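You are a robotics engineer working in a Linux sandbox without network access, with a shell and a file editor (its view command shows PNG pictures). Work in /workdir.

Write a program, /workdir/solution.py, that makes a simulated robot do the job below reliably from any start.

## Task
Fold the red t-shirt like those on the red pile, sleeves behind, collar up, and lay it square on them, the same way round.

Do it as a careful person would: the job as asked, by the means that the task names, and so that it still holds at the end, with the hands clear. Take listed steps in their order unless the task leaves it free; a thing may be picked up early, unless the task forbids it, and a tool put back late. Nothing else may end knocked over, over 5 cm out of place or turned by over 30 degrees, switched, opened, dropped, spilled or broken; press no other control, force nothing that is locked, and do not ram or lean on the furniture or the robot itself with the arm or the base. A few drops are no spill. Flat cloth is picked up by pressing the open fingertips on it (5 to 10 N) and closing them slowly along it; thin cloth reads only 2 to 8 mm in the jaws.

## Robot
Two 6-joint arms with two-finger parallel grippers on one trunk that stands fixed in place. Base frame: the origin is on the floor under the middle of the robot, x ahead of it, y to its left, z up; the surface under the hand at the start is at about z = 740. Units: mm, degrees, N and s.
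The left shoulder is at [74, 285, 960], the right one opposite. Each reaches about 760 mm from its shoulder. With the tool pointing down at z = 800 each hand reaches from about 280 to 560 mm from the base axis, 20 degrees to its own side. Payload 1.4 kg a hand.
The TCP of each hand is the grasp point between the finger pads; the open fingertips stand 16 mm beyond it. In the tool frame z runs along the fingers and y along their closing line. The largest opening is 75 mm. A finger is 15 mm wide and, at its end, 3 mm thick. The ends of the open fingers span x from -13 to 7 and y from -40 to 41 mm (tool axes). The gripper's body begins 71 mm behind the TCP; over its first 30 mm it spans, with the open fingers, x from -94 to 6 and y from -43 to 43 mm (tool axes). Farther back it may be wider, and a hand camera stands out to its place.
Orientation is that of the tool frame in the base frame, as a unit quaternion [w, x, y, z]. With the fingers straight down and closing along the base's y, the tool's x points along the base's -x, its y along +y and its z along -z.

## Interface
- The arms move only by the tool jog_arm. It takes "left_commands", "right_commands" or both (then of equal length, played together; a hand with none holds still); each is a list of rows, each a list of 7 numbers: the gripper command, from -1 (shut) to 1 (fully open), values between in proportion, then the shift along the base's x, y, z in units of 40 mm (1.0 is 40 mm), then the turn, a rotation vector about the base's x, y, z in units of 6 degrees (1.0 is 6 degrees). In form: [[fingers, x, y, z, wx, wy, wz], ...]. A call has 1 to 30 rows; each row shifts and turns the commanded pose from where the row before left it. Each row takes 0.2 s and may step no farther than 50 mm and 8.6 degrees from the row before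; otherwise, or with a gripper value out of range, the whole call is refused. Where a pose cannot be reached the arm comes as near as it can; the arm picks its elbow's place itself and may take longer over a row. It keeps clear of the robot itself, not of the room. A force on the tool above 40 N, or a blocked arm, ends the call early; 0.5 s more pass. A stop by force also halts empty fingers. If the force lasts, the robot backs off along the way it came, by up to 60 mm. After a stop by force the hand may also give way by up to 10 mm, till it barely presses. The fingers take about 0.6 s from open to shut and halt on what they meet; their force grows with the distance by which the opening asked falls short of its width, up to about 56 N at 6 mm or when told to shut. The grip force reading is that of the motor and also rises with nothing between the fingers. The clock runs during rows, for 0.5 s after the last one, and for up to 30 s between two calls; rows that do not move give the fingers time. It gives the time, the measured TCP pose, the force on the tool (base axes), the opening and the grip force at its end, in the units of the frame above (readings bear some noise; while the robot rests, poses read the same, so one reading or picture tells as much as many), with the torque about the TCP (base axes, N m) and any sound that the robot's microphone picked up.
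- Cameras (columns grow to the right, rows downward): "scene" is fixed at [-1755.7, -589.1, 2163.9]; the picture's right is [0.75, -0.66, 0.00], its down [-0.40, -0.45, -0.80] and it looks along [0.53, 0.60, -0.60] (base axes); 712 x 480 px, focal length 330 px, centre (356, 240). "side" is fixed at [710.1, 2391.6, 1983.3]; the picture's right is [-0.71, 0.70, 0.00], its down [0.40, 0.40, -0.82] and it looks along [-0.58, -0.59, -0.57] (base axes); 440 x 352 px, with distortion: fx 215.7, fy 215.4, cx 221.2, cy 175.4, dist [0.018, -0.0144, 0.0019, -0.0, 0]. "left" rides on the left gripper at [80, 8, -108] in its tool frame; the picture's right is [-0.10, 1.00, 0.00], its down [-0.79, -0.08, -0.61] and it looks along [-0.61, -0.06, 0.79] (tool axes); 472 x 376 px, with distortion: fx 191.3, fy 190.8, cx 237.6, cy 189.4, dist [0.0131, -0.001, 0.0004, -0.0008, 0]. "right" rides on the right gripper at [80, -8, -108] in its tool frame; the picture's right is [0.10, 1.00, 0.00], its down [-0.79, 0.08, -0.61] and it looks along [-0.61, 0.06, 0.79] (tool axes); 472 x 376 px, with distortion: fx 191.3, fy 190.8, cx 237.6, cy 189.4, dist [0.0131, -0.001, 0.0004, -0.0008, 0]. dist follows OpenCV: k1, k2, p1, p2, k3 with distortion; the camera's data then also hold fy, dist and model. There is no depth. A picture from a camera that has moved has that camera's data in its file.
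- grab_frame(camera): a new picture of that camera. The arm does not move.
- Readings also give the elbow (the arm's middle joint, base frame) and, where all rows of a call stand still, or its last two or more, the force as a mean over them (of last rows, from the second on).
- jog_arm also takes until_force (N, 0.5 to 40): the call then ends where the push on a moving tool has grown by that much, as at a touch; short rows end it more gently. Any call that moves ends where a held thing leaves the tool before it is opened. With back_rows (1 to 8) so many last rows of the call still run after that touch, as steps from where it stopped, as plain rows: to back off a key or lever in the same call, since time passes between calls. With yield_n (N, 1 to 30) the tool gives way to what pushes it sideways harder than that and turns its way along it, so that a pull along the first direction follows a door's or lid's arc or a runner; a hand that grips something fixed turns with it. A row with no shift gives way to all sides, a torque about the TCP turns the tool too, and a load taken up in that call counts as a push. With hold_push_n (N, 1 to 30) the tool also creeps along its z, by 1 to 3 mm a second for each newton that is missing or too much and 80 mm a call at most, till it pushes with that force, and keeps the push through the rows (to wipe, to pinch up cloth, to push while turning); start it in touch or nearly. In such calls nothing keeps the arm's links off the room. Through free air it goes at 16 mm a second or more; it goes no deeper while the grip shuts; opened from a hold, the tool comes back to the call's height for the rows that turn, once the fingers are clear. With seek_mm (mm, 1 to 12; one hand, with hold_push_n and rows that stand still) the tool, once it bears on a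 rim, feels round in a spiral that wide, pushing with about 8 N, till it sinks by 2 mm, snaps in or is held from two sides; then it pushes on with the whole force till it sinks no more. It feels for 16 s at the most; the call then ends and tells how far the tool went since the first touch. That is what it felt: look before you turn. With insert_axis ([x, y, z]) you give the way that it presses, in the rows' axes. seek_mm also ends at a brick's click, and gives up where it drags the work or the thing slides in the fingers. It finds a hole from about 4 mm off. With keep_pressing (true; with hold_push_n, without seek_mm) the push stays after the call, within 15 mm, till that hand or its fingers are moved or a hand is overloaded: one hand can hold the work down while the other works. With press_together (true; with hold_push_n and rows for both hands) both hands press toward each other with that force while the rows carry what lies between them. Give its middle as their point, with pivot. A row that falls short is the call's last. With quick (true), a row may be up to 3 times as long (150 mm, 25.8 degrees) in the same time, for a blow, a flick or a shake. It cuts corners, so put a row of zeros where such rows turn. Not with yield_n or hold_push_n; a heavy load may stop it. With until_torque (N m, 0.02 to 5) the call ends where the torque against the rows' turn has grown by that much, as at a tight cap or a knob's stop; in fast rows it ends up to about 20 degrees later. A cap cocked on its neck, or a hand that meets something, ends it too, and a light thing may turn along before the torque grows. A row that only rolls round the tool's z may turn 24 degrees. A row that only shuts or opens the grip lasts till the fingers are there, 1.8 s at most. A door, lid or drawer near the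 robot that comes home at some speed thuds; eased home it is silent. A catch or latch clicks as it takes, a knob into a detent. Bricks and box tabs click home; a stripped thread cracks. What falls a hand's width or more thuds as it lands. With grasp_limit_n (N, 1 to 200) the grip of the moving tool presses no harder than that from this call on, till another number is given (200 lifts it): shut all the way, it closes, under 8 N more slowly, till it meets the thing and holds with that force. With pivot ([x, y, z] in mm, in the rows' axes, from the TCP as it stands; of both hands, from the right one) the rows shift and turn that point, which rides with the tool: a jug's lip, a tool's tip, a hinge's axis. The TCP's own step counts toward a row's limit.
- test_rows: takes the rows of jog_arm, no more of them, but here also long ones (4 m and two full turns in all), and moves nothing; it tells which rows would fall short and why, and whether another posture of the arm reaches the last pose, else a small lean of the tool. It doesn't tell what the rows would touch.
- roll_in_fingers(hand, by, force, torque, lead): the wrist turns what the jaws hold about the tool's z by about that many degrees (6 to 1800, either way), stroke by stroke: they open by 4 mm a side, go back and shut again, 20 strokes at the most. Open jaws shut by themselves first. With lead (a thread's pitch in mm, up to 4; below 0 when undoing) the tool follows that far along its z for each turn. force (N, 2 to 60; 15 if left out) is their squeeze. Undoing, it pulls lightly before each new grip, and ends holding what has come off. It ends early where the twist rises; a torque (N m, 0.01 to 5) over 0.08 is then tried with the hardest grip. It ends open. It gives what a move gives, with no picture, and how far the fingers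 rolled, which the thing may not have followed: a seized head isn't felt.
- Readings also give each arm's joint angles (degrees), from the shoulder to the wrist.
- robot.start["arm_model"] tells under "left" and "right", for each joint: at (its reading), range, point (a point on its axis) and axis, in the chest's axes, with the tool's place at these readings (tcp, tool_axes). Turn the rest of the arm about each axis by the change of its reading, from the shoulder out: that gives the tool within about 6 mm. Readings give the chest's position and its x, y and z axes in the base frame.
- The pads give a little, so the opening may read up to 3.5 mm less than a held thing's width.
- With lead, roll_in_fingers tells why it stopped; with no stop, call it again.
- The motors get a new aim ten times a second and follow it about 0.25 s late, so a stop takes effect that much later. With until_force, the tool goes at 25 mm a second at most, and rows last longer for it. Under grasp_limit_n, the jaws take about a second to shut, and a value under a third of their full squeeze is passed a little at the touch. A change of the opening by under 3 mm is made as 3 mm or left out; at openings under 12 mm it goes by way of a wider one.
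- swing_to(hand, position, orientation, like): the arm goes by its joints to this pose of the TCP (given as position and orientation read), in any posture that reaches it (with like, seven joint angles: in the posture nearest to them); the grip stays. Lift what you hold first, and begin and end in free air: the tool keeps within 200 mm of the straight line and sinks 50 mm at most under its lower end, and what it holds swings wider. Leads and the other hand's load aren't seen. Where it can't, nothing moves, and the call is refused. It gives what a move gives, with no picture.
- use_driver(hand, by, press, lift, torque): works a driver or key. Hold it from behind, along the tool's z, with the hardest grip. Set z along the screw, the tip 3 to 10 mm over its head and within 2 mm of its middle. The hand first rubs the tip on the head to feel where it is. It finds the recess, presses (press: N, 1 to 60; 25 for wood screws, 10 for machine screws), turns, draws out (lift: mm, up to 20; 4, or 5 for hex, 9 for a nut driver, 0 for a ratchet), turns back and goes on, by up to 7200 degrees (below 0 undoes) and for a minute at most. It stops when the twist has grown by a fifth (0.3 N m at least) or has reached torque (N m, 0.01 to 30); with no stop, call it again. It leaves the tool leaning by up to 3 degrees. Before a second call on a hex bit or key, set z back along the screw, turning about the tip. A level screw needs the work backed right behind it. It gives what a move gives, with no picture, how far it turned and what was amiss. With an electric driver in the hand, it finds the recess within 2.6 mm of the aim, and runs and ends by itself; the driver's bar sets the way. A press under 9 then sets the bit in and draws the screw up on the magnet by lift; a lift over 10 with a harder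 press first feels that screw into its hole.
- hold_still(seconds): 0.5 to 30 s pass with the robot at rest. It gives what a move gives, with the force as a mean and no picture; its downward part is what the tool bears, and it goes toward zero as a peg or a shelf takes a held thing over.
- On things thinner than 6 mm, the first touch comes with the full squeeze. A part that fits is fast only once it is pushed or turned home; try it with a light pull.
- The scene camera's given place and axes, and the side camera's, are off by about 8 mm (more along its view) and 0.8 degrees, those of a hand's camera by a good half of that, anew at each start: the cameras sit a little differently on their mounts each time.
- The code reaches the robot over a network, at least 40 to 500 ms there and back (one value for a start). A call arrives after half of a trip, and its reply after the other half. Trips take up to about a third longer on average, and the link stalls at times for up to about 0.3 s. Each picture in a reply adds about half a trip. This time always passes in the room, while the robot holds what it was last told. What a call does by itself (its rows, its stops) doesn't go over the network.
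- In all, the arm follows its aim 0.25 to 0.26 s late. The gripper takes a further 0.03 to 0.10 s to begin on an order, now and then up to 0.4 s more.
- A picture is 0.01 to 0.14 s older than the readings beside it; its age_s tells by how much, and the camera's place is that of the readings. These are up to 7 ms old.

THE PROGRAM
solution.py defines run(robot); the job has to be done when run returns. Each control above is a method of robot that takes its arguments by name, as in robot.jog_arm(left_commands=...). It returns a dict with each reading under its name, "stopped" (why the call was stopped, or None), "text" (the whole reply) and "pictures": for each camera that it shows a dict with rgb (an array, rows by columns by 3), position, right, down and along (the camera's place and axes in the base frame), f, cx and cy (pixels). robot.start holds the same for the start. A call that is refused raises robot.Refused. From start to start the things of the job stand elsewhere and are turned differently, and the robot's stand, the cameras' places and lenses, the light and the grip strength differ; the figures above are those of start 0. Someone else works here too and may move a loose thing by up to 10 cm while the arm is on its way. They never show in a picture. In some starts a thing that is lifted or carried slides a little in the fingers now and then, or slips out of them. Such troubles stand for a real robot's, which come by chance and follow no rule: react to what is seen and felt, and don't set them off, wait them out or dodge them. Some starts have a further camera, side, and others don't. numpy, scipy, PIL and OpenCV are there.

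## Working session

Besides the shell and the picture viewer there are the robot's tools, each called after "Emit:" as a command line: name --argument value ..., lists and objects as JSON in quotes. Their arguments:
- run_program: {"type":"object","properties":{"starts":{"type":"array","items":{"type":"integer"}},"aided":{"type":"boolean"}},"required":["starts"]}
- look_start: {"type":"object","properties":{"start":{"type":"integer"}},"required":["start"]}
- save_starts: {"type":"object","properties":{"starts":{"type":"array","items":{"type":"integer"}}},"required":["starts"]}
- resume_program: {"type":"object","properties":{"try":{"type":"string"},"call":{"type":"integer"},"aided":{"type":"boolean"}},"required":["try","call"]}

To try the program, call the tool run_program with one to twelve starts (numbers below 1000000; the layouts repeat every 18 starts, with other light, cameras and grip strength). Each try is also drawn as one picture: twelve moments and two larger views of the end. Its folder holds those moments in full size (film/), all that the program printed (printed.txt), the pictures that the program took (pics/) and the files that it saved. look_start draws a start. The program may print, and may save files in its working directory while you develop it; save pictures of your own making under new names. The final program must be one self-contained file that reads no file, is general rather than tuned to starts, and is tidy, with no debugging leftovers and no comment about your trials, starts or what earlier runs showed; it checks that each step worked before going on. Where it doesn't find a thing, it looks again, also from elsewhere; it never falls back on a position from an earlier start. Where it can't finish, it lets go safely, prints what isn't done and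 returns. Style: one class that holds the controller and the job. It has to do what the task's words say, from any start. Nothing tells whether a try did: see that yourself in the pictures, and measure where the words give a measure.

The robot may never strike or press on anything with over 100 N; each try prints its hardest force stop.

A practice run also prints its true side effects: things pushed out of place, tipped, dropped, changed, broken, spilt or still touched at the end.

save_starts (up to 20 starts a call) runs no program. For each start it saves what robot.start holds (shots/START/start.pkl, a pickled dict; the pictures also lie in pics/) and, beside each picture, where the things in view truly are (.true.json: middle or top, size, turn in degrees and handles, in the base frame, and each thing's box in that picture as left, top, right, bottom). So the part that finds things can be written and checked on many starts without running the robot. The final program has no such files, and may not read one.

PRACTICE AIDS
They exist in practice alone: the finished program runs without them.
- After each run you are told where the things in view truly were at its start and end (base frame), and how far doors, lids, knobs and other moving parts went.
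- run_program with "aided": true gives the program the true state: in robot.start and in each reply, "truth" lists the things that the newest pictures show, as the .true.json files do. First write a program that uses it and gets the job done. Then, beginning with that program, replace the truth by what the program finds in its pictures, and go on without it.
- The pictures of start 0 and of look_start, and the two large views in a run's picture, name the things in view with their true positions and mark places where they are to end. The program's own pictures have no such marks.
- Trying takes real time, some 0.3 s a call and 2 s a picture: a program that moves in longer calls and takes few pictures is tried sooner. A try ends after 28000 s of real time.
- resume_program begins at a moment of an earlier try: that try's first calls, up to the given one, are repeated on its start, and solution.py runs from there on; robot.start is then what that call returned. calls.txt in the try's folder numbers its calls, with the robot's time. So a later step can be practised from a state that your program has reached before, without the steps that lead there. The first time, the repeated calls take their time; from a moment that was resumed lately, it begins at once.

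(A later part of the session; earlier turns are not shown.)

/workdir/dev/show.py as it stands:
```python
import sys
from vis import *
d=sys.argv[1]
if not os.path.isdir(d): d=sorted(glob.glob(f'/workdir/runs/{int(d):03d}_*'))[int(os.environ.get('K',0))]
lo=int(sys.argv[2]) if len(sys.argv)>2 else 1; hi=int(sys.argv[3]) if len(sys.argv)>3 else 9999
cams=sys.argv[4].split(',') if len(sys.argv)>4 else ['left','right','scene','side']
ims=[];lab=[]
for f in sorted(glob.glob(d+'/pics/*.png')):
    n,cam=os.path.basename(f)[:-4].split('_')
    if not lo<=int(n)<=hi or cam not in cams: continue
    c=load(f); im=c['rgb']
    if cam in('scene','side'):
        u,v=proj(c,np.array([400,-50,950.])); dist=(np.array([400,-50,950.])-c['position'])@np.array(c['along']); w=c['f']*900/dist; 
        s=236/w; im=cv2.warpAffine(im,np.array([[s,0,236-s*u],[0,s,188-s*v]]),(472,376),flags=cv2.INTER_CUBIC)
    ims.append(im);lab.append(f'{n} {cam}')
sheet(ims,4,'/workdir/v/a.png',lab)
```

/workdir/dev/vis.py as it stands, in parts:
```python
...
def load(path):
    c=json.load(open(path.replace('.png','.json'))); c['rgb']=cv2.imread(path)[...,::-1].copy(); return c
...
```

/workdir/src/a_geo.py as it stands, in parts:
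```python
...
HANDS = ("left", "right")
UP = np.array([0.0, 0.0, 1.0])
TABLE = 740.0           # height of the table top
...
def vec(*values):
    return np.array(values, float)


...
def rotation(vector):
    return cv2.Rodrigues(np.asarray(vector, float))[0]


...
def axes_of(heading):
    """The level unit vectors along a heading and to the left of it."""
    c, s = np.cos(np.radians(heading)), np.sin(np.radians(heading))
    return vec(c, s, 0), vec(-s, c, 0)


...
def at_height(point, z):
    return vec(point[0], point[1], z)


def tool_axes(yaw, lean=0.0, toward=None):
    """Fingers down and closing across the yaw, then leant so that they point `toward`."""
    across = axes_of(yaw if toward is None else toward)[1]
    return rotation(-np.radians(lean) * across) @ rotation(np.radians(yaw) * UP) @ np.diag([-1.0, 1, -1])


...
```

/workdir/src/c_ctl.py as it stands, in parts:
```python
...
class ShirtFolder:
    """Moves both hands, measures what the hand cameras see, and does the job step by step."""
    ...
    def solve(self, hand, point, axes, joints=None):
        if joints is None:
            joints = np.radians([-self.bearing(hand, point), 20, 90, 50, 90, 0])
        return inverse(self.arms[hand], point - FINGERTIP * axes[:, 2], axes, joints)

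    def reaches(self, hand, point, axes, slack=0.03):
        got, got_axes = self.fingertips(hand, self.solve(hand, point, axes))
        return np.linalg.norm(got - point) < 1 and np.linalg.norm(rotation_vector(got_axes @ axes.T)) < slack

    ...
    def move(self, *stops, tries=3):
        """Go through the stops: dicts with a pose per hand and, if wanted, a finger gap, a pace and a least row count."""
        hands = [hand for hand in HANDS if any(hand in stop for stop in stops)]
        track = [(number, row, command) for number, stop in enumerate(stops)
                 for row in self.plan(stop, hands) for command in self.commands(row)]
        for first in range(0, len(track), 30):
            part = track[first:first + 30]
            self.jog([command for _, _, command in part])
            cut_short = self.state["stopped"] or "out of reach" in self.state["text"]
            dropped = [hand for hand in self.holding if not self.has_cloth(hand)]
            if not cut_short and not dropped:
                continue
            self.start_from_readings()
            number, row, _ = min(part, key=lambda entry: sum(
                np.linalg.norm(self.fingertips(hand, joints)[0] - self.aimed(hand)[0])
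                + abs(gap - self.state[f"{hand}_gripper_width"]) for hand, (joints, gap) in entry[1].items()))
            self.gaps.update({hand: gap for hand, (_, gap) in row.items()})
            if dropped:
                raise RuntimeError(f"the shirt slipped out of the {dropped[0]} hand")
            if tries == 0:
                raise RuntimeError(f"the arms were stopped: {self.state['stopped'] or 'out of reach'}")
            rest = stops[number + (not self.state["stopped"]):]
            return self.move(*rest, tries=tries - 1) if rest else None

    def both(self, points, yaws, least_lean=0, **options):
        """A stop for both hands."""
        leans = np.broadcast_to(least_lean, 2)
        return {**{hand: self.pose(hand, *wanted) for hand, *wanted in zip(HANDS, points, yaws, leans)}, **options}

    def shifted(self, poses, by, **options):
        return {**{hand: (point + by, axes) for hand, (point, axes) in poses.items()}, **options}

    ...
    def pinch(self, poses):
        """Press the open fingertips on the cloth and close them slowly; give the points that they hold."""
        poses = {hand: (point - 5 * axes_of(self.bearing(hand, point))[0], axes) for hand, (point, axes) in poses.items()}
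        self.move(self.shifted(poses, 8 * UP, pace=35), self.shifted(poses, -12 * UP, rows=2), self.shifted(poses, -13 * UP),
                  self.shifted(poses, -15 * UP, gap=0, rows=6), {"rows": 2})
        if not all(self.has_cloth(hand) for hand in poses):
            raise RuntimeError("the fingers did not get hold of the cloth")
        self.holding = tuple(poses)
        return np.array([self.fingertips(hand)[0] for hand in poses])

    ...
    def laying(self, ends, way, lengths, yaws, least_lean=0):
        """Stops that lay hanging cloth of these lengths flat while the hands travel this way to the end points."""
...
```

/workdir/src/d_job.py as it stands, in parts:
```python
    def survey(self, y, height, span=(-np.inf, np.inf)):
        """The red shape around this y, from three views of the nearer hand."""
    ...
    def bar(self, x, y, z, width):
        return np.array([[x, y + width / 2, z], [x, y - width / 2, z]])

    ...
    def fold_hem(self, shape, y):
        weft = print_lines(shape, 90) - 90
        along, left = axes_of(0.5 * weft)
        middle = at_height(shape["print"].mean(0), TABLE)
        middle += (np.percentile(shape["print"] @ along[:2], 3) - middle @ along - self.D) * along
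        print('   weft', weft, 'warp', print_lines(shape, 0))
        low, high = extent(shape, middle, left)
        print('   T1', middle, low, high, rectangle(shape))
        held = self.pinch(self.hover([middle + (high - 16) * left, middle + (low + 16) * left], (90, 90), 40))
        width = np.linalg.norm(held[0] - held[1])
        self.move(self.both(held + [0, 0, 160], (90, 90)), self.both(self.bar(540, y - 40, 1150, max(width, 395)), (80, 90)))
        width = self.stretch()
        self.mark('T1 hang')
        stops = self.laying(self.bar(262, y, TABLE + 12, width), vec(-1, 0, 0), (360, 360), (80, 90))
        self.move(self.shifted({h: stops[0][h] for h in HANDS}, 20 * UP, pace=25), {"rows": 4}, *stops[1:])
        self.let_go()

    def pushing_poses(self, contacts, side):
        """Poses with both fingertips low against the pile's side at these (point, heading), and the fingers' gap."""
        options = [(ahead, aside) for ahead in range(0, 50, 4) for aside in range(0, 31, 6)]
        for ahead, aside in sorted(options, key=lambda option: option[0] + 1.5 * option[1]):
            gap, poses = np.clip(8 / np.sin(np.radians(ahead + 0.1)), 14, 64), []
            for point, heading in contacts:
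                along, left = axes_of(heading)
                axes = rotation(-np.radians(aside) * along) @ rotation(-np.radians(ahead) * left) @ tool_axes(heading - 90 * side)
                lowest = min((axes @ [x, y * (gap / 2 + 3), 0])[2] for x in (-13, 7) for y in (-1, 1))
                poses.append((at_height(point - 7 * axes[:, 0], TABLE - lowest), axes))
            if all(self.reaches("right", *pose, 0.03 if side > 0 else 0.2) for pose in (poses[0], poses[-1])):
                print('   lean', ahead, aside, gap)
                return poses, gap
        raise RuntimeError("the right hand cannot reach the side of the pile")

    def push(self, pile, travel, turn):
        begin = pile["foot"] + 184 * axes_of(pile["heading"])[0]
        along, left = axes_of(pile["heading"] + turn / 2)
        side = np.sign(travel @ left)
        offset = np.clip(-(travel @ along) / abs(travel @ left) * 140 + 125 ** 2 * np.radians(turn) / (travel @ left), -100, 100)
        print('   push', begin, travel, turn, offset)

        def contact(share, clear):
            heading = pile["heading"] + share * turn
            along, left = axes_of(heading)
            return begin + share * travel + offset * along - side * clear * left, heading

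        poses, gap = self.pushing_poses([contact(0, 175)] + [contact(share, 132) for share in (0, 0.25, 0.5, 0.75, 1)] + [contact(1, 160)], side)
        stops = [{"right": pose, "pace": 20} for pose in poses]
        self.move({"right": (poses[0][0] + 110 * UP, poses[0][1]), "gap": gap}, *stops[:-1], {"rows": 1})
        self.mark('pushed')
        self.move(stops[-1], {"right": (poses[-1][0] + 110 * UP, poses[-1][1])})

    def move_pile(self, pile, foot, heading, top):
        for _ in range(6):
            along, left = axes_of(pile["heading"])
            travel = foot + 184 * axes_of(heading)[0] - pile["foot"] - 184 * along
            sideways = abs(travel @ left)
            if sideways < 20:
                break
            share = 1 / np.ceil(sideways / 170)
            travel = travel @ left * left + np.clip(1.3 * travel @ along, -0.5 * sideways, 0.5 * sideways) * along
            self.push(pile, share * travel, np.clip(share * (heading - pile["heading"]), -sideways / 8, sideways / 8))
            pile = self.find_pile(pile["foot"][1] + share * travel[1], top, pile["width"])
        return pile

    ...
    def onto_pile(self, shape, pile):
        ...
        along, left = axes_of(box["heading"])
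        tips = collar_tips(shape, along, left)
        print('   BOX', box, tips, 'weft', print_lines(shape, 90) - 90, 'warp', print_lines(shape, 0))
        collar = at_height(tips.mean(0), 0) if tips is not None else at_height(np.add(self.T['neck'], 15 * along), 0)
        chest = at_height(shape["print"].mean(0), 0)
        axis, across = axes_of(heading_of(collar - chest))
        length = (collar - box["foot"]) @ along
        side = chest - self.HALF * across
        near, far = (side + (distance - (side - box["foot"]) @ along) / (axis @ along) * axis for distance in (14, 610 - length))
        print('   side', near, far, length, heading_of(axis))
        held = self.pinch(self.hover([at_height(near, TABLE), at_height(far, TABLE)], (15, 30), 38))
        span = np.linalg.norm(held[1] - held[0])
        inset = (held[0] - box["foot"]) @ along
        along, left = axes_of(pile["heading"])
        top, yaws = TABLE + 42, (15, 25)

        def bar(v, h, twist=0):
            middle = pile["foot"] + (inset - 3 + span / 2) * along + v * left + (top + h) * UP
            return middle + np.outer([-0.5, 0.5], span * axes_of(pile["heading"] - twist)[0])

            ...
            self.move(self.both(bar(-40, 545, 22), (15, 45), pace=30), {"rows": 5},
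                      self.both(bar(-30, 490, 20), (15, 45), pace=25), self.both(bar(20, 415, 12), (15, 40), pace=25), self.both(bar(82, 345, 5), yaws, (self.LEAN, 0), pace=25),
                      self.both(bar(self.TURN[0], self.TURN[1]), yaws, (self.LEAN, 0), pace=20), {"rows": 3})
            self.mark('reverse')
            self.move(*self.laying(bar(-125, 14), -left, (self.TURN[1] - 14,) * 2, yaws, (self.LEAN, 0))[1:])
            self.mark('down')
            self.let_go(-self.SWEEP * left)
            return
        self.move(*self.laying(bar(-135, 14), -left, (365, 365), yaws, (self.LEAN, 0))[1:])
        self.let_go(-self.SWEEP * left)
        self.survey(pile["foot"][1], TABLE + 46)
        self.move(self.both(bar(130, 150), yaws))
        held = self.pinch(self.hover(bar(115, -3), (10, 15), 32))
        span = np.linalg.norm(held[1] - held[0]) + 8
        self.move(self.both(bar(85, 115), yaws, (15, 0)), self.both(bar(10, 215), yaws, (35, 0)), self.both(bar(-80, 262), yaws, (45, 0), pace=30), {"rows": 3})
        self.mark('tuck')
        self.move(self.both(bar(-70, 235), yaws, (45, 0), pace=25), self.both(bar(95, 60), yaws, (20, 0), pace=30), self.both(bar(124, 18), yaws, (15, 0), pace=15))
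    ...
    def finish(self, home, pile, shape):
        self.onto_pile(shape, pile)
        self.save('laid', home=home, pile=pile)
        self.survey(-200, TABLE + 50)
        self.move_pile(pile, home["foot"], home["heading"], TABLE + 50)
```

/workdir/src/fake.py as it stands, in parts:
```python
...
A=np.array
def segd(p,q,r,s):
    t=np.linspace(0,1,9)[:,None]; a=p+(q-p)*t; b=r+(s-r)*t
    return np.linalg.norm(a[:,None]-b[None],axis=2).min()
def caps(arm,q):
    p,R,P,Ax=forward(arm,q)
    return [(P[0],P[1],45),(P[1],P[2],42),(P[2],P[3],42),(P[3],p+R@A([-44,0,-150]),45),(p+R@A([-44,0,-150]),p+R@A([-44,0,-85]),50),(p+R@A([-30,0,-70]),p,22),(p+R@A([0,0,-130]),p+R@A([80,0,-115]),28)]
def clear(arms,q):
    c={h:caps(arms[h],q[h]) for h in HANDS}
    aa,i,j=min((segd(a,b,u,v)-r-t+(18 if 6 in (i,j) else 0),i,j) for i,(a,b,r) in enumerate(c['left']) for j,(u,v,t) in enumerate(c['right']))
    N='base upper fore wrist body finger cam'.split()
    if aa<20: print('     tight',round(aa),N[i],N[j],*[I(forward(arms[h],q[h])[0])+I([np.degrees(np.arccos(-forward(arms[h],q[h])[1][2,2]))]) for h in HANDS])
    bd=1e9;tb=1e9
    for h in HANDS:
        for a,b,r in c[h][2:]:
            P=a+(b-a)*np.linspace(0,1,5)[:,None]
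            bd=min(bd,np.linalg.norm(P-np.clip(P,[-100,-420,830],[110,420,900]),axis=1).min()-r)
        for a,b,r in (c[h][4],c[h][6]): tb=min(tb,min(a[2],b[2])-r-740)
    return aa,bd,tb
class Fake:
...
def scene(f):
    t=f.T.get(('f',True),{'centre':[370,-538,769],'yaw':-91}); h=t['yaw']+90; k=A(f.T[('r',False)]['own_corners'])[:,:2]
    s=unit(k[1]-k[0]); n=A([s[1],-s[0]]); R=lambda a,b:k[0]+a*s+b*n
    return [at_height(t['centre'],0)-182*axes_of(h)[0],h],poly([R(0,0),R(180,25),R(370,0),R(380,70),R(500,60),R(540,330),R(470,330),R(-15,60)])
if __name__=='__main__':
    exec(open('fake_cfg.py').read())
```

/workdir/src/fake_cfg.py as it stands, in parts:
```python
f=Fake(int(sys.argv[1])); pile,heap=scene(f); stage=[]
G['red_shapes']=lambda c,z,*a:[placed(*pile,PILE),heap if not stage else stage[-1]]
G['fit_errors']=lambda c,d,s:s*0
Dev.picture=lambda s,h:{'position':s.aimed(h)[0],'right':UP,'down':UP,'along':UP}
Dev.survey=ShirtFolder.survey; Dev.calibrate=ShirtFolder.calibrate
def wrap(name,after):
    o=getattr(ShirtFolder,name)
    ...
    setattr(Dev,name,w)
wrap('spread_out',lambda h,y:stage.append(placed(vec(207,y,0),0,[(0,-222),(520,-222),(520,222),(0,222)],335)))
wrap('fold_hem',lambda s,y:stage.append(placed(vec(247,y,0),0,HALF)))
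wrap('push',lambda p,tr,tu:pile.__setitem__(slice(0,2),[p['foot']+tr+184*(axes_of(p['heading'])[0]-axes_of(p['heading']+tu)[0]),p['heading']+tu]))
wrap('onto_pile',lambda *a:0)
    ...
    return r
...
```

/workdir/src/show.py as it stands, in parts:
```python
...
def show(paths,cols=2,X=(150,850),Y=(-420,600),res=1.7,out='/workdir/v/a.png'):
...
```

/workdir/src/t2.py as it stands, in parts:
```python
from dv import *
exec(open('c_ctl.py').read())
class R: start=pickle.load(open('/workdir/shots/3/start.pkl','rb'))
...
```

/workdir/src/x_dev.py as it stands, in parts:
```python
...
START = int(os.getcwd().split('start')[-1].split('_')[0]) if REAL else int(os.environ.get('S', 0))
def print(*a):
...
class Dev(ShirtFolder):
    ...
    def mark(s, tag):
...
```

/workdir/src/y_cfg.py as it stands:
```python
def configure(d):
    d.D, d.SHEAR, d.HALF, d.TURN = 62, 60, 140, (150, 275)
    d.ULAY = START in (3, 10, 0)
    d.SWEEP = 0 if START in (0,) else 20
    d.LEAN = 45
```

View /workdir/v/a.png

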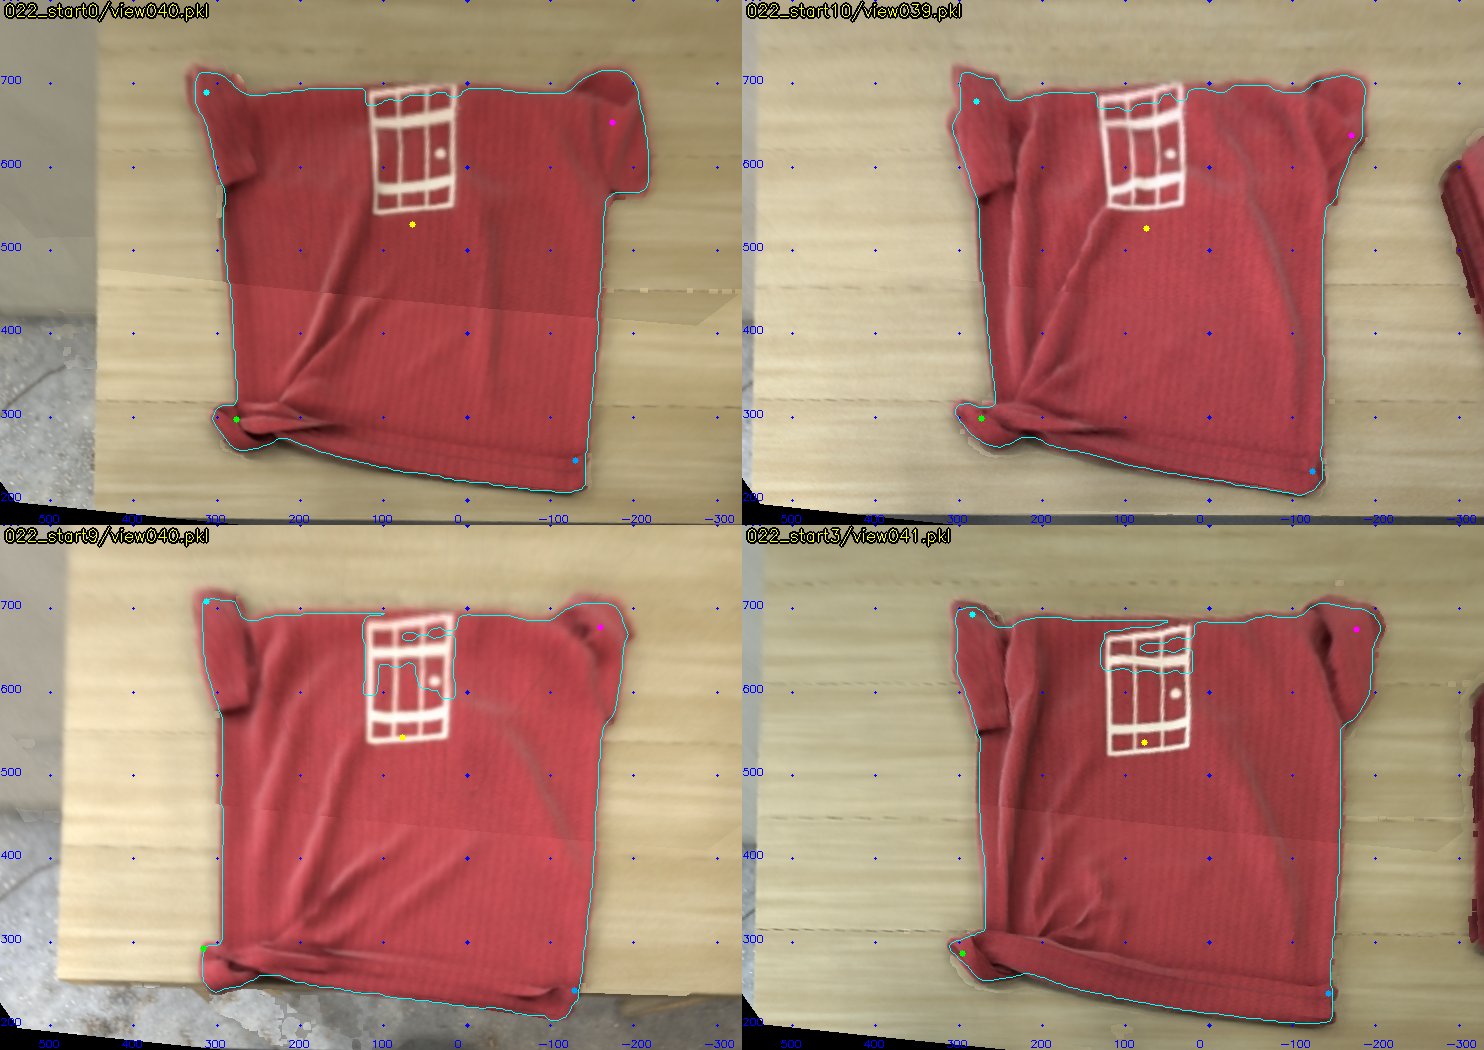

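```bash
cd /workdir/src; python3 - <<'E'
import re
s=open('d_job.py').read()
s=s.replace("along, left = axes_of(0.5 * weft)","along, left = axes_of(self.TWIST)")
s=s.replace("""        stops = self.laying(self.bar(262, y, TABLE + 12, width), vec(-1, 0, 0), (360, 360), (80, 90))
        self.move(self.shifted({h: stops[0][h] for h in HANDS}, 20 * UP, pace=25), {"rows": 4}, *stops[1:])
""","""        path = [(390, 385), (385, 350), (355, 303), (262, 270), (190, 212), (110, 128), (50, 58), (18, 20), (0, 0)]
        stops = [self.both(self.bar(282 + ahead, y, TABLE + 12 + height, width), (80, 90), pace=30 if ahead > 20 else 18) for ahead, height in path]
        self.move(stops[0], {"rows": 4}, *stops[1:])
""")
a=s.index("    def pushing_poses"); b=s.index("    def move_pile")
s=s[:a]+'''    def pushing_poses(self, contacts, side):
        """Poses with the fingertips leading, low against the pile's side at these (point, heading), and the fingers' gap."""
        options = [(ahead, lead) for ahead in range(0, 57, 4) for lead in ([5] if side > 0 else [5, 12, 20])]
        for ahead, lead in sorted(options, key=lambda option: option[0] + 1.5 * option[1]):
            gap, poses = np.clip(8 / np.sin(np.radians(ahead + 0.1)), 14, 64), []
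            for point, heading in contacts:
                along, left = axes_of(heading)
                axes = rotation(np.radians(side * lead) * along) @ rotation(-np.radians(ahead) * left) @ tool_axes(heading - 90 * side)
                lowest = min((axes @ [x, y * (gap / 2 + 3), 0])[2] for x in (-13, 7) for y in (-1, 1))
                poses.append((at_height(point - 7 * axes[:, 0], TABLE - lowest), axes))
            if all(self.reaches("right", *pose, 0.03 if side > 0 else 0.2) for pose in (poses[0], poses[-1])):
                print('   lean', ahead, lead, gap)
                return poses, gap
        return None

    def push(self, pile, travel, turn):
        begin = pile["foot"] + 184 * axes_of(pile["heading"])[0]
        along, left = axes_of(pile["heading"] + turn / 2)
        side = np.sign(travel @ left)

        def contact(share, clear):
            heading = pile["heading"] + share * turn
            along, left = axes_of(heading)
            return begin + share * travel + offset * along - side * clear * left, heading

        for _ in range(8):
            offset = np.clip(-(travel @ along) / abs(travel @ left) * 140 + 125 ** 2 * np.radians(turn) / (travel @ left), -100, 100)
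            found = self.pushing_poses([contact(0, 170)] + [contact(share, 132) for share in (0, 0.25, 0.5, 0.75, 1)] + [contact(1, 160)], side)
            if found:
                break
            travel = travel + 0.12 * abs(travel @ left) * along
        else:
            raise RuntimeError("the right hand cannot reach the side of the pile")
        print('   push', begin, travel, turn, offset)
        poses, gap = found
        stops = [{"right": pose, "pace": 20} for pose in poses]
        self.move({"right": (poses[0][0] + 110 * UP, poses[0][1]), "gap": gap}, *stops[:-1], {"rows": 1})
        self.mark('pushed')
        self.move(stops[-1], {"right": (poses[-1][0] + 110 * UP, poses[-1][1])})

'''+s[b:]
s=s.replace("for distance in (14, 610 - length))","for distance in (16, self.FAR))")
s=s.replace("(15, 30), 38))","(15, 30), self.GAP))")
a=s.index("        self.move(*self.laying(bar(-135, 14)"); b=s.index("    def job")
s=s[:a]+"\n"+s[b:]
s=s.replace("""        self.survey(-200, TABLE + 50)
        self.move_pile(pile, home["foot"], home["heading"], TABLE + 50)
""","""        self.survey(-200, TABLE + 50)
        pile["width"] = None
        if self.BACK: self.move_pile(pile, home["foot"], home["heading"], TABLE + 50)
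""")
s=s.replace("""top, pile["width"])
        return pile""","""top, width)
        return pile""").replace("""    def move_pile(self, pile, foot, heading, top):
""","""    def move_pile(self, pile, foot, heading, top):
        width = pile["width"]
""")
open('d_job.py','w').write(s)
s=open('c_ctl.py').read()
s=s.replace("hands = [hand for hand in HANDS if any(hand in stop for stop in stops)]","hands = [hand for hand in HANDS if any(hand in stop for stop in stops)] or HANDS")
s=s.replace("""        self.move(self.shifted(poses, 8 * UP, pace=35), self.shifted(poses, -12 * UP, rows=2), self.shifted(poses, -13 * UP),
                  self.shifted(poses, -15 * UP, gap=0, rows=6), {"rows": 2})""","""        self.move(self.shifted(poses, 12 * UP, pace=35), self.shifted(poses, -12 * UP, rows=2), self.shifted(poses, -13 * UP),
                  self.shifted(poses, -15 * UP, gap=0, rows=int(max(self.gaps.values()) / 6.5)), {"rows": 2})""")
open('c_ctl.py','w').write(s)
open('y_cfg.py','w').write('''def configure(d):
    d.D, d.SHEAR, d.HALF, d.TURN, d.TWIST, d.FAR = 60, 60, 140, (150, 275), 1, 245
    d.ULAY, d.BACK, d.LEAN = True, START in (9,), 45
    d.GAP = {0: 56, 9: 72, 10: 72, 3: 56}.get(START, 64)
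    d.SWEEP = 0 if START in (0, 10) else 15
''')
E
sed -i 's/vec(247,y,0)/vec(265,y,0)/' fake.py; sh ../mk; python3 fake.py 9 | cut -c1-200
```

```text
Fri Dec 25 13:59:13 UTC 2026
   HOME {'heading': -1.0, 'foot': array([ 379. , -516.8,    0. ]), 'width': 272.0, 'length': 341.2}
-- spread_out 16
[13: arm 228 body 192 table 105 dq 22] [552 321 827] [610 1 827]
   pinch at [554 322 741][4 5] [619 4 744][19 35]
== hang
[2: arm 268 body 7 table 66 dq 4] [285 293 771] [225 -113 771]
[8: arm 268 body 7 table 66 dq 10] [285 293 871] [225 -113 871]
== saved spread 13
-- fold_hem 47
   weft 0.0 warp 0.0
   T1 [431.4  87.8 740. ] -219.8 224.3 {'heading': 0.0, 'foot': array([207.,  90.,   0.]), 'width': 444.0, 'length': 520.0}
   pinch at [428 296 740][90 0] [435 -116 740][90 0]
== T1 hang
== saved T1 23
   PILE {'heading': -1.0, 'foot': array([ 379. , -516.8,    0. ]), 'width': 272.0, 'length': 341.2}
-- push 75
   lean 52 5 14.0
   push [ 563. -520.    0.] [-10.6 161.5   0. ] -1.0 11.2
== pushed
   PILE {'heading': -2.0, 'foot': array([ 310.5, -350.6,    0. ]), 'width': 272.0, 'length': 341.2}
-- push 91
   lean 8 5 56.8
   push [ 494.4 -357.     0. ] [-48.  162.8   0. ] -1.0 46.3
== pushed
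   PILE {'heading': -3.0, 'foot': array([ 262.6, -184.5,    0. ]), 'width': 272.0, 'length': 341.2}
== saved pushed 45
-- onto_pile 113
   BOX {'heading': 0.0, 'foot': array([247., 240.,   0.]), 'width': 444.0, 'length': 349.1} [[596.1 308.7]
 [596.1 171.2]] weft 0.0 warp 0.0
   side [263.   99.6   0. ] [492.   99.9   0. ] 349.1 0.1
[12: arm 41 body 58 table 121 dq 24] [263 100 826] [486 96 827]
   pinch at [263 100 740][15 0] [492 100 743][30 25]
[18: arm 43 body 44 table 36 dq 7] [259 103 741] [482 93 742]
== side hang
== reverse
[18: arm 57 body 21 table 79 dq 5] [262 -299 807] [506 -323 812]
== down
[9: arm 52 body 14 table 79 dq 9] [239 -247 878] [505 -337 912]
== saved laid 52
[7: arm 507 body 166 table 227 dq 19] [258 330 1016] [254 -320 1046]
-- push 147
   lean 0 5 64.0
   push [ 446.4 -194.2    0. ] [  71.3 -163.6    0. ] 1.0 -70.2
== pushed
   PILE {'heading': -2.0, 'foot': array([ 333.8, -351.3,    0. ]), 'width': 272.0, 'length': 341.2}
-- push 163
   lean 0 5 64.0
   push [ 517.7 -357.8    0. ] [  60.6 -162.8    0. ] 1.0 -58.0
== pushed
   PILE {'heading': -1.0, 'foot': array([ 394.3, -517.3,    0. ]), 'width': 272.0, 'length': 341.2}
sim 178 cpu 25
```

```bash
cd /workdir/src; cat > y_cfg.py <<'E'
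def configure(d):
    d.D, d.SHEAR, d.HALF, d.TURN, d.TWIST, d.FAR = 60, 60, 140, (150, 275), 1, 245
    d.ULAY, d.BACK, d.LEAN = True, START in (9, 2), 45
    d.GAP = {5: 56, 9: 72, 2: 72, 7: 56}.get(START, 64)
    d.SWEEP = 0 if START in (5, 2) else 15
E
sh ../mk; for s in 5 2; do python3 fake.py $s | grep -E 'lean|push|unreach|Error|tight' | cut -c1-200; done
```

```text
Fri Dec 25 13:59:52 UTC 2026
-- push 74
  File "<string>", line 676, in push
RuntimeError: the right hand cannot reach the side of the pile
-- push 74
   lean 8 5 56.8
   push [ 372. -538.    0.] [ 37.  114.3   0. ] -0.7 -43.3
== pushed
-- push 89
   lean 0 5 64.0
   push [ 409.  -423.7    0. ] [ 31.3 114.4   0. ] -0.7 -34.7
== pushed
-- push 104
   lean 0 5 64.0
   push [ 440.3 -309.4    0. ] [ 22.5 114.6   0. ] -0.7 -22.4
== pushed
== saved pushed 49
-- push 158
   lean 8 5 56.8
   push [ 462.9 -194.8    0. ] [ -37.6 -114.    -0. ] 0.7 37.4
== pushed
-- push 173
   lean 0 5 64.0
   push [ 425.3 -308.8    0. ] [ -33.2 -114.3   -0. ] 0.7 33.8
== pushed
-- push 188
   lean 0 5 64.0
   push [ 392.1 -423.2    0. ] [ -25.1 -114.7   -0. ] 0.7 25.6
== pushed
```

Emit:
run_program --starts '[9,5,2,7]' --aided true

```text
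start 9: the program ran to its end; ended at 84 s after 48 calls; force stops 0; side effects: shirt is still touched; picture: runs/023_start9/film.png
truly, at the start (base frame, mm): red t-shirt middle [493.0, -38.0, 756.0], its own corners (two of the hem, then the upper outer ends) [[562.0, 346.0, 743.0], [637.0, -15.0, 742.0], [613.0, -142.0, 741.0], [531.0, -199.0, 741.0]], the middle of its top edge [316.0, -201.0, 746.0], 32% lying open; folded red t-shirt middle [561.0, -520.0, 769.0], turned -91.0 degrees; folded red t-shirt middle [567.0, -519.0, 749.0], turned -94.0 degrees
truly, at the end (base frame, mm): red t-shirt middle [501.0, 81.0, 750.0], its own corners (two of the hem, then the upper outer ends) [[289.0, 311.0, 742.0], [244.0, -132.0, 754.0], [646.0, -164.0, 741.0], [700.0, 293.0, 747.0]], the middle of its top edge [539.0, 78.0, 742.0], 58% lying open

start 5: the program ran to its end; ended at 122 s after 62 calls; force stops 0; side effects: none; picture: runs/023_start5/film.png
truly, at the start (base frame, mm): red t-shirt middle [408.0, -116.0, 756.0], its own corners (two of the hem, then the upper outer ends) [[370.0, 272.0, 743.0], [540.0, -55.0, 742.0], [551.0, -184.0, 741.0], [488.0, -261.0, 741.0]], the middle of its top edge [281.0, -321.0, 746.0], 33% lying open; folded red t-shirt middle [413.0, -582.0, 769.0], turned -82.0 degrees; folded red t-shirt middle [416.0, -570.0, 749.0], turned -84.0 degrees
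truly, at the end (base frame, mm): red t-shirt middle [423.0, 246.0, 739.0], its own corners (two of the hem, then the upper outer ends) [[587.0, 462.0, 723.0], [526.0, 26.0, 742.0], [470.0, 5.0, 741.0], [432.0, 473.0, 598.0]], the middle of its top edge [603.0, 271.0, 742.0], 46% lying open; folded red t-shirt middle [413.0, -582.0, 769.0], turned -82.0 degrees; folded red t-shirt middle [416.0, -570.0, 749.0], turned -84.0 degrees

start 2: the program ran to its end; ended at 194 s after 104 calls; force stops 0; side effects: shirt pile was pushed out of place; shirt is still touched; picture: runs/023_start2/film.png
truly, at the start (base frame, mm): red t-shirt middle [413.0, -25.0, 756.0], its own corners (two of the hem, then the upper outer ends) [[507.0, 354.0, 743.0], [558.0, -12.0, 742.0], [526.0, -137.0, 741.0], [441.0, -188.0, 741.0]], the middle of its top edge [225.0, -177.0, 746.0], 33% lying open
truly, at the end (base frame, mm): red t-shirt middle [446.0, 249.0, 744.0], its own corners (two of the hem, then the upper outer ends) [[567.0, 456.0, 749.0], [568.0, 20.0, 742.0], [491.0, -2.0, 741.0], [495.0, 507.0, 652.0]], the middle of its top edge [637.0, 257.0, 742.0], 51% lying open; folded red t-shirt middle [468.0, -204.0, 769.0], turned -92.0 degrees; folded red t-shirt middle [468.0, -208.0, 749.0], turned -93.0 degrees

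start 7: the program ran to its end; ended at 41 s after 22 calls; force stops 0; side effects: shirt is still touched; picture: runs/023_start7/film.png
truly, at the start (base frame, mm): red t-shirt middle [462.0, 115.0, 756.0], its own corners (two of the hem, then the upper outer ends) [[461.0, 505.0, 743.0], [600.0, 163.0, 742.0], [599.0, 34.0, 741.0], [529.0, -36.0, 741.0]], the middle of its top edge [317.0, -78.0, 746.0], 33% lying open; folded red t-shirt middle [477.0, -374.0, 769.0], turned -85.0 degrees; folded red t-shirt middle [480.0, -365.0, 749.0], turned -87.0 degrees
truly, at the end (base frame, mm): red t-shirt middle [462.0, 118.0, 755.0], its own corners (two of the hem, then the upper outer ends) [[463.0, 487.0, 741.0], [600.0, 164.0, 742.0], [599.0, 34.0, 741.0], [528.0, -35.0, 741.0]], the middle of its top edge [318.0, -75.0, 745.0], 32% lying open
```

```bash
cd /workdir; for s in 9 7 5 2; do echo "--- $s"; cat runs/023_start$s/log.txt | cut -c1-330 | grep -v '^ *[~^]' | tail -$([ $s = 2 ] && echo 52 || echo 22); done
```

```text
--- 9
Traceback (most recent call last):
  File "solution.py", line 822, in run
    try: d.job()
  File "solution.py", line 750, in job
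    self.fold_hem(self.survey(y, TABLE + 5), 240)
  File "solution.py", line 634, in fold_hem
    held = self.pinch(self.hover([middle + (high - 16) * left, middle + (low + 16) * left], (90, 90), 40))
  File "solution.py", line 816, in pinch
    return super().pinch(poses)
  File "solution.py", line 567, in pinch
    self.move(self.shifted(poses, 12 * UP, pace=35), self.shifted(poses, -12 * UP, rows=2), self.shifted(poses, -13 * UP),
  File "solution.py", line 508, in move
    return self.move(*rest, tries=tries - 1) if rest else None
  File "solution.py", line 508, in move
    return self.move(*rest, tries=tries - 1) if rest else None
  File "solution.py", line 508, in move
    return self.move(*rest, tries=tries - 1) if rest else None
  File "solution.py", line 506, in move
    raise RuntimeError(f"the arms were stopped: {self.state['stopped'] or 'out of reach'}")
RuntimeError: the arms were stopped: out of reach

--- 7
   cal [ 0.4 -0.1 -0.1 -1.2 -1.2 -2.2  1.1  4.5 -2.8] [-0.6 -0.  -0.5  1.4  0.1  3.   5.7  1.4 -9.3]
   HOME {'heading': 4.2, 'foot': array([ 288.6, -383.7,    0. ]), 'width': 272.0, 'length': 342.3}
   pinch at [477 476 740][10 0] [578 180 746][28 55]
#22 141s t41.1  l[477 474 741] e[3 1 16] w3.3 r[581 183 764] e[6 7 32] w0.0
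Traceback (most recent call last):
  File "solution.py", line 822, in run
    try: d.job()
  File "solution.py", line 748, in job
    self.spread_out(heap, y)
  File "solution.py", line 614, in spread_out
    held = self.pinch(self.hover(points, yaws, 40))
  File "solution.py", line 816, in pinch
    return super().pinch(poses)
  File "solution.py", line 570, in pinch
    raise RuntimeError("the fingers did not get hold of the cloth")
RuntimeError: the fingers did not get hold of the cloth

--- 5
#48 544s t94.8  l[537 408 1148] e[-3 -2 -2] w2.2 r[538 -6 1138] e[-2 4 -12] w2.2
#49 554s t95.9  l[538 412 1145] e[-2 -3 -5] w2.2 r[538 -11 1138] e[-2 5 -11] w2.2
#50 561s t96.9  l[538 417 1147] e[-2 -4 -3] w2.2 r[537 -15 1138] e[-3 6 -11] w2.2
#51 569s t98.1  l[539 420 1144] e[-2 -7 -5] w2.2 r[537 -20 1139] e[-3 7 -10] w2.2
== T1 hang
   truth [534 238 815] [495 421 817] [491 -25 853] [533 -42 904] [595 419 943]
#53 648s t107.2  l[324 456 796] e[42 -2 44] w2.2 r[326 21 797] e[43 2 44] w2.2
#54 666s t108.8  l[287 459 756] e[4 -1 4] w2.2 r[287 22 754] e[5 3 2] w2.2
== saved T1 55
   view062 [603 271 742][587 462 723] [526 26 742] [470 5 741] [432 473 598] open 0.46 top 771.0 ('[413 -582 769]', 8.0) ('[416 -570 749]', 6.0)
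   PILE {'heading': 6.5, 'foot': array([ 234.7, -609.9,    0. ]), 'width': 272.3, 'length': 350.2}
Traceback (most recent call last):
  File "solution.py", line 822, in run
    try: d.job()
  File "solution.py", line 753, in job
    pile = self.move_pile(pile, vec(275, -185, 0), -3, TABLE + 36)
  File "solution.py", line 694, in move_pile
    self.push(pile, share * travel, np.clip(share * (heading - pile["heading"]), -sideways / 8, sideways / 8))
  File "solution.py", line 676, in push
    raise RuntimeError("the right hand cannot reach the side of the pile")
RuntimeError: the right hand cannot reach the side of the pile

--- 2
   push [ 362.5 -535.5    0. ] [ 40.3 113.3   0. ] -0.2 -43.9
#64 780s t132.2  r[353 -582 743] e[1 -22 0] w63.7
== pushed
   view072 [637 257 742][567 456 749] [568 21 742] [491 -2 741] [495 507 652] open 0.51 top 767.0 ('[396 -436 769]', -1.0) ('[397 -440 749]', -3.0)
   PILE {'heading': -1.6, 'foot': array([ 199.5, -429.5,    0. ]), 'width': 267.6, 'length': 354.0}
   lean 0 5 64.0
   push [ 383.5 -433.6    0. ] [ 47.9 119.2   0. ] -0.7 -52.4
#73 805s t149.8  r[376 -470 740] e[2 -18 -1] w64.3
== pushed
   view081 [637 257 742][567 456 749] [568 21 742] [491 -2 741] [495 507 652] open 0.51 top 767.0 ('[432 -326 769]', -1.0) ('[432 -329 749]', -3.0)
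   PILE {'heading': -0.6, 'foot': array([ 235.9, -320.5,    0. ]), 'width': 266.2, 'length': 348.7}
   lean 0 5 64.0
   push [ 419.9 -320.5    0. ] [ 50.1 125.8   0. ] -2.4 -56.1
#82 829s t166.9  r[408 -345 740] e[1 -14 -1] w64.3
== pushed
   view090 [637 257 742][567 456 749] [568 21 742] [491 -2 741] [495 507 652] open 0.51 top 767.0 ('[468 -204 769]', -2.0) ('[468 -208 749]', -3.0)
   PILE {'heading': -2.2, 'foot': array([ 272. , -192.6,    0. ]), 'width': 265.9, 'length': 346.6}
   view097 [637 257 742][567 456 749] [568 21 742] [491 -2 741] [495 507 652] open 0.51 top 767.0 ('[468 -204 769]', -2.0) ('[468 -208 749]', -3.0)
== saved pushed 97
   BOX {'heading': 0.4, 'foot': array([276. , 234.3,   0. ]), 'width': 522.1, 'length': 358.9} [[633.2 333.6]
 [635.3 186.3]] weft 3.0 warp 3.0
   side [293.1  93.7   0. ] [522. 111.   0.] 358.4 4.3
#98 859s t188.3  l[305 106 830] e[12 12 19] w66.7 r[479 45 841] e[-43 -66 27] w67.5 right hand out of reach, approached as far as the arm can: row 12 (row 12: the arm would meet the other arm; short by 43.0 mm and 3.0 degrees)
   pinch at [293 94 740][15 0] [522 111 744][30 30]
#101 864s t190.2  l[300 104 810] e[11 7 85] w61.8 r[482 49 835] e[-36 -58 106] w62.4 right hand out of reach, approached as far as the arm can: row 1 (row 1: the arm would meet the other arm; short by 17.0 mm and 1.0 degrees)
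#102 866s t191.3  l[296 102 782] e[6 5 57] w61.8 r[486 59 815] e[-32 -49 86] w62.4 right hand out of reach, approached as far as the arm can: row 1 (row 1: the arm would meet the other arm; short by 17.0 mm and 1.0 degrees)
#103 869s t192.4  l[294 100 766] e[5 3 40] w61.8 r[495 70 800] e[-24 -38 71] w62.4 right hand out of reach, approached as far as the arm can: row 1 (row 1: the arm would meet the other arm; short by 15.0 mm and 1.0 degrees)
#104 882s t194.4  l[291 98 749] e[1 1 24] w34.8 r[507 84 771] e[-11 -23 42] w34.6 right hand out of reach, approached as far as the arm can: row 4 (row 4: the arm would meet the other arm; short by 4.0 mm and 0.0 degrees)
Traceback (most recent call last):
  File "solution.py", line 822, in run
    try: d.job()
  File "solution.py", line 756, in job
    self.finish(home, pile, shape)
  File "solution.py", line 759, in finish
    self.onto_pile(shape, pile)
  File "solution.py", line 718, in onto_pile
    held = self.pinch(self.hover([at_height(near, TABLE), at_height(far, TABLE)], (15, 30), self.GAP))
  File "solution.py", line 816, in pinch
    return super().pinch(poses)
  File "solution.py", line 567, in pinch
    self.move(self.shifted(poses, 12 * UP, pace=35), self.shifted(poses, -12 * UP, rows=2), self.shifted(poses, -13 * UP),
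  File "solution.py", line 508, in move
    return self.move(*rest, tries=tries - 1) if rest else None
  File "solution.py", line 508, in move
    return self.move(*rest, tries=tries - 1) if rest else None
  File "solution.py", line 508, in move
    return self.move(*rest, tries=tries - 1) if rest else None
  File "solution.py", line 506, in move
    raise RuntimeError(f"the arms were stopped: {self.state['stopped'] or 'out of reach'}")
RuntimeError: the arms were stopped: out of reach
```

```bash
cd /workdir; grep -v '^ *[~^]' runs/023_start9/log.txt | sed -n '/view0/,/Traceback/p' | cut -c1-330; cd src; cat > t7.py <<'E'
import sys; sys.argv=['x','9']
exec(open('fake.py').read().split("if __name__")[0])
f=Fake(9); s=ShirtFolder(f)
N='base upper fore wrist body finger cam'.split()
def rep(tag,PL,PR):
    q={'left':s.solve('left',*PL),'right':s.solve('right',*PR)}
    c={h:caps(s.arms[h],q[h]) for h in HANDS}
    d=sorted((round(segd(a,b,u,v)-r-t+(18 if 6 in (i,j) else 0)),N[i],N[j]) for i,(a,b,r) in enumerate(c['left']) for j,(u,v,t) in enumerate(c['right']))
    print(tag,d[:3])
if __name__=='__main__':
  for tag,l,r,yr,le in (('2 refused',(293,94,810),(522,111,814),30,30),('2 limit',(305,106,830),(479,45,841),30,30),('2 limit low',(291,98,749),(507,84,771),30,30),('10 ok',(253,93,810),(510,97,813),30,25),('9 ok',(260,90,810),(500,84,813),30,25),('9 tuck refused',(297,-77,849),(542,-84,850),15,10)):
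    rep(tag,(A(l,float),tool_axes(15 if 'tuck' not in tag else 10)),(A(r,float),tool_axes(yr,le)))
E
python3 t7.py; python3 -c "
from show import *
R='/workdir/runs/023_start'
show([R+'7/view000.pkl',R+'7/hover021.pkl',R+'2/view097.pkl',R+'5/view062.pkl'],2,(200,720),(-200,560),1.1)
"
```

```text
   view041 [532 82 742][284 313 742] [243 -133 754] [646 -164 741] [699 293 747] open 0.58 top 791.0 ('[561 -520 769]', -1.0) ('[567 -519 749]', -4.0)
   weft -1.5 warp 0.0
   T1 [518.2  98.4 740. ] -66.0 8.1 {'heading': -1.8, 'foot': array([230.4,  68.6,   0. ]), 'width': 430.9, 'length': 475.4}
#42 448s t78.3  l[498 96 819] e[-20 6 9] w40.7 r[518 2 818] e[-1 -47 4] w39.5 right hand out of reach, approached as far as the arm can: row 13 (row 13: the arm would meet the other arm; short by 35.0 mm and 6.0 degrees)
   pinch at [518 90 740][90 0] [519 48 744][90 30]
#45 464s t81.2  l[506 106 753] e[-8 13 29] w37.6 r[533 16 750] e[18 -29 22] w39.5 left hand out of reach, approached as far as the arm can: row 3 (row 3: the arm would meet the other arm; short by 6.0 mm and 1.0 degrees)
#46 475s t82.2 stopped in row 1 (left hand): the arm was blocked (hand on the other arm); the commanded pose is now the measured one l[501 109 753] e[-13 16 28] w37.6 r[535 12 748] e[20 -32 20] w39.0 left hand out of reach, approached as far as the arm can: row 1 (row 1: the arm would meet the other arm; short by 9.0 mm and 1.0 
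#47 488s t83.5  l[510 99 743] e[-4 6 19] w37.6 r[536 17 745] e[21 -28 17] w39.0 right hand out of reach, approached as far as the arm can: row 2 (row 2: the arm would meet the other arm; short by 5.0 mm and 1.0 degrees) stops so far: 1
#48 498s t84.5  l[516 92 740] e[2 0 16] w37.6 r[539 13 745] e[24 -31 17] w39.0 right hand out of reach, approached as far as the arm can: row 1 (row 1: the arm would meet the other arm; short by 38.0 mm and 4.0 degrees) stops so far: 1
Traceback (most recent call last):
2 refused [(24, 'wrist', 'fore'), (28, 'fore', 'fore'), (29, 'wrist', 'wrist')]
2 limit [(33, 'body', 'body'), (38, 'body', 'wrist'), (38, 'wrist', 'body')]
2 limit low [(36, 'wrist', 'wrist'), (38, 'wrist', 'fore'), (39, 'fore', 'wrist')]
10 ok [(55, 'wrist', 'fore'), (58, 'fore', 'fore'), (67, 'body', 'cam')]
9 ok [(50, 'wrist', 'fore'), (53, 'fore', 'fore'), (60, 'body', 'cam')]
9 tuck refused [(10, 'wrist', 'fore'), (15, 'fore', 'fore'), (28, 'body', 'fore')]
```

View /workdir/v/a.png

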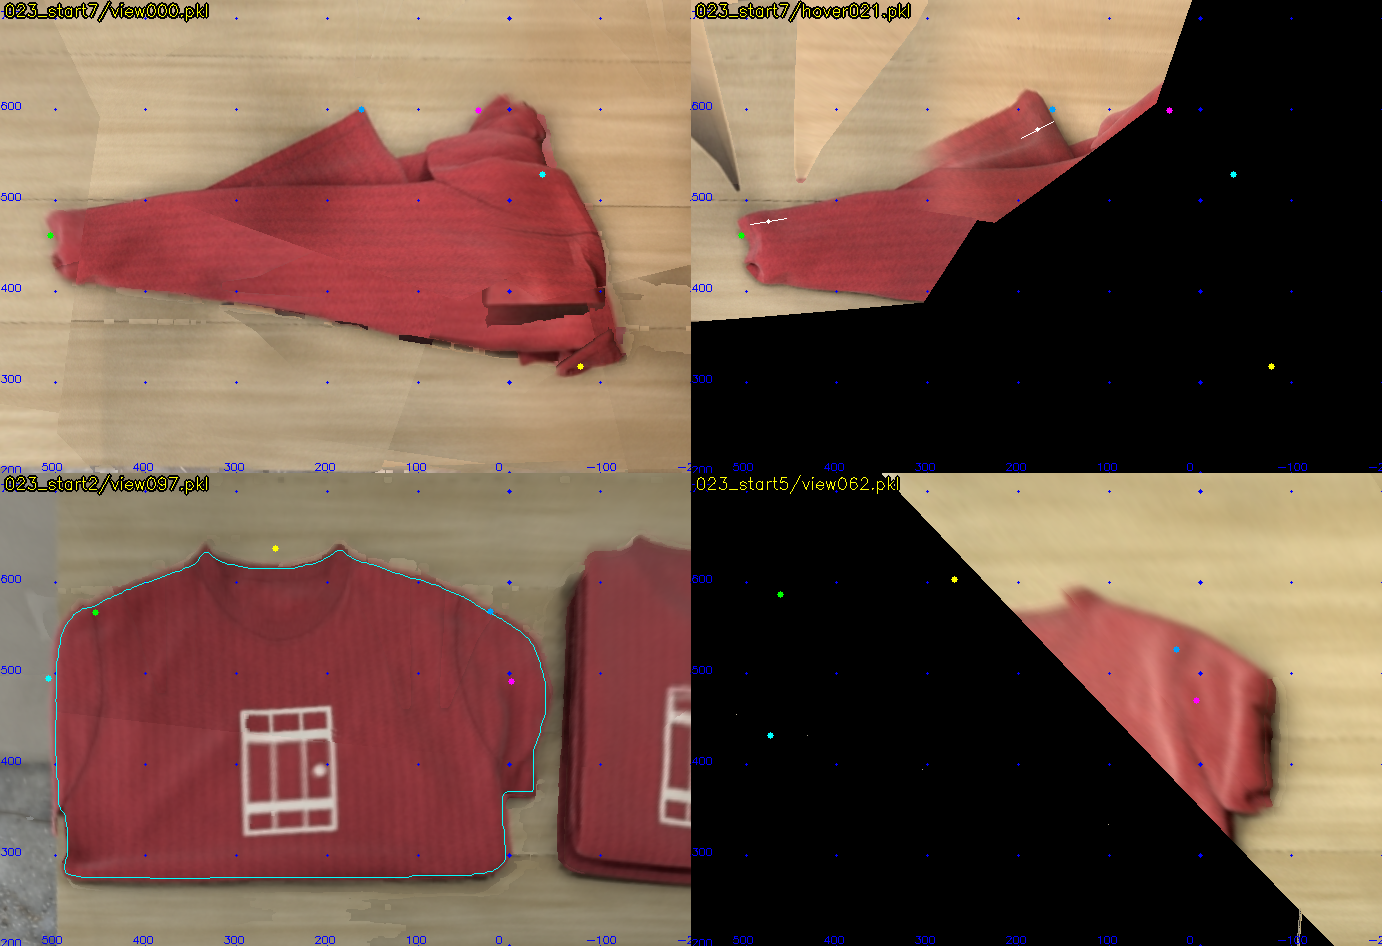

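```bash
cd /workdir/src; grep -h -E 'weft' ../runs/023_start{2,5}/log.txt | cut -c1-200; python3 - <<'E'
import json,glob,numpy as np
for s in range(18):
    for f in glob.glob(f'/workdir/shots/{s}/pics/*scene.true.json'):
        for t in json.load(open(f))['things']:
            if 'own_corners' in t:
                k=np.array(t['own_corners'])[:,:2]; d=k[0]-k[1]
                print(s,k[0],k[1],'R radius',round(np.linalg.norm(k[1]-[60,-300])),'bearing',round(np.degrees(np.arctan2(k[1][1]+300,k[1][0]-60))),'L radius',round(np.linalg.norm(k[0]-[60,300])),'dir',round(np.degrees(np.arctan2(d[1],d[0]))))
E
python3 -c "
from show import *
R='/workdir/runs/023_start'
show([R+'9/view041.pkl',sorted(glob.glob(R+'2/view*'))[1],sorted(glob.glob(R+'5/view*'))[1]],3,(170,800),(-280,420),1.2)
"
```

```text
   weft 5.5 warp 0.0
 [635.3 186.3]] weft 3.0 warp 3.0
   weft 5.0 warp 0.0
0 [383. 272.] [523. -69.] R radius 517 bearing 27 L radius 324 dir 112
1 [336. 467.] [519. 147.] R radius 641 bearing 44 L radius 323 dir 120
2 [507. 354.] [558. -12.] R radius 575 bearing 30 L radius 450 dir 98
3 [357. 395.] [524.  67.] R radius 592 bearing 38 L radius 312 dir 117
4 [475. 313.] [561. -46.] R radius 562 bearing 27 L radius 415 dir 103
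5 [370. 272.] [540. -55.] R radius 539 bearing 27 L radius 311 dir 117
6 [417. 480.] [584. 152.] R radius 692 bearing 41 L radius 400 dir 117
7 [461. 505.] [600. 163.] R radius 711 bearing 41 L radius 450 dir 112
8 [377. 392.] [556.  69.] R radius 618 bearing 37 L radius 330 dir 119
9 [562. 346.] [637. -15.] R radius 644 bearing 26 L radius 504 dir 102
10 [442. 407.] [561.  58.] R radius 616 bearing 36 L radius 397 dir 109
11 [547. 315.] [604. -49.] R radius 599 bearing 25 L radius 487 dir 99
12 [419. 350.] [539.   2.] R radius 566 bearing 32 L radius 362 dir 109
13 [479. 431.] [567.  73.] R radius 629 bearing 36 L radius 439 dir 104
14 [533. 351.] [575. -16.] R radius 588 bearing 29 L radius 476 dir 97
15 [406. 342.] [527.  -7.] R radius 551 bearing 32 L radius 349 dir 109
16 [330. 381.] [527.  69.] R radius 595 bearing 38 L radius 282 dir 122
17 [453. 490.] [608. 156.] R radius 713 bearing 40 L radius 437 dir 115
```

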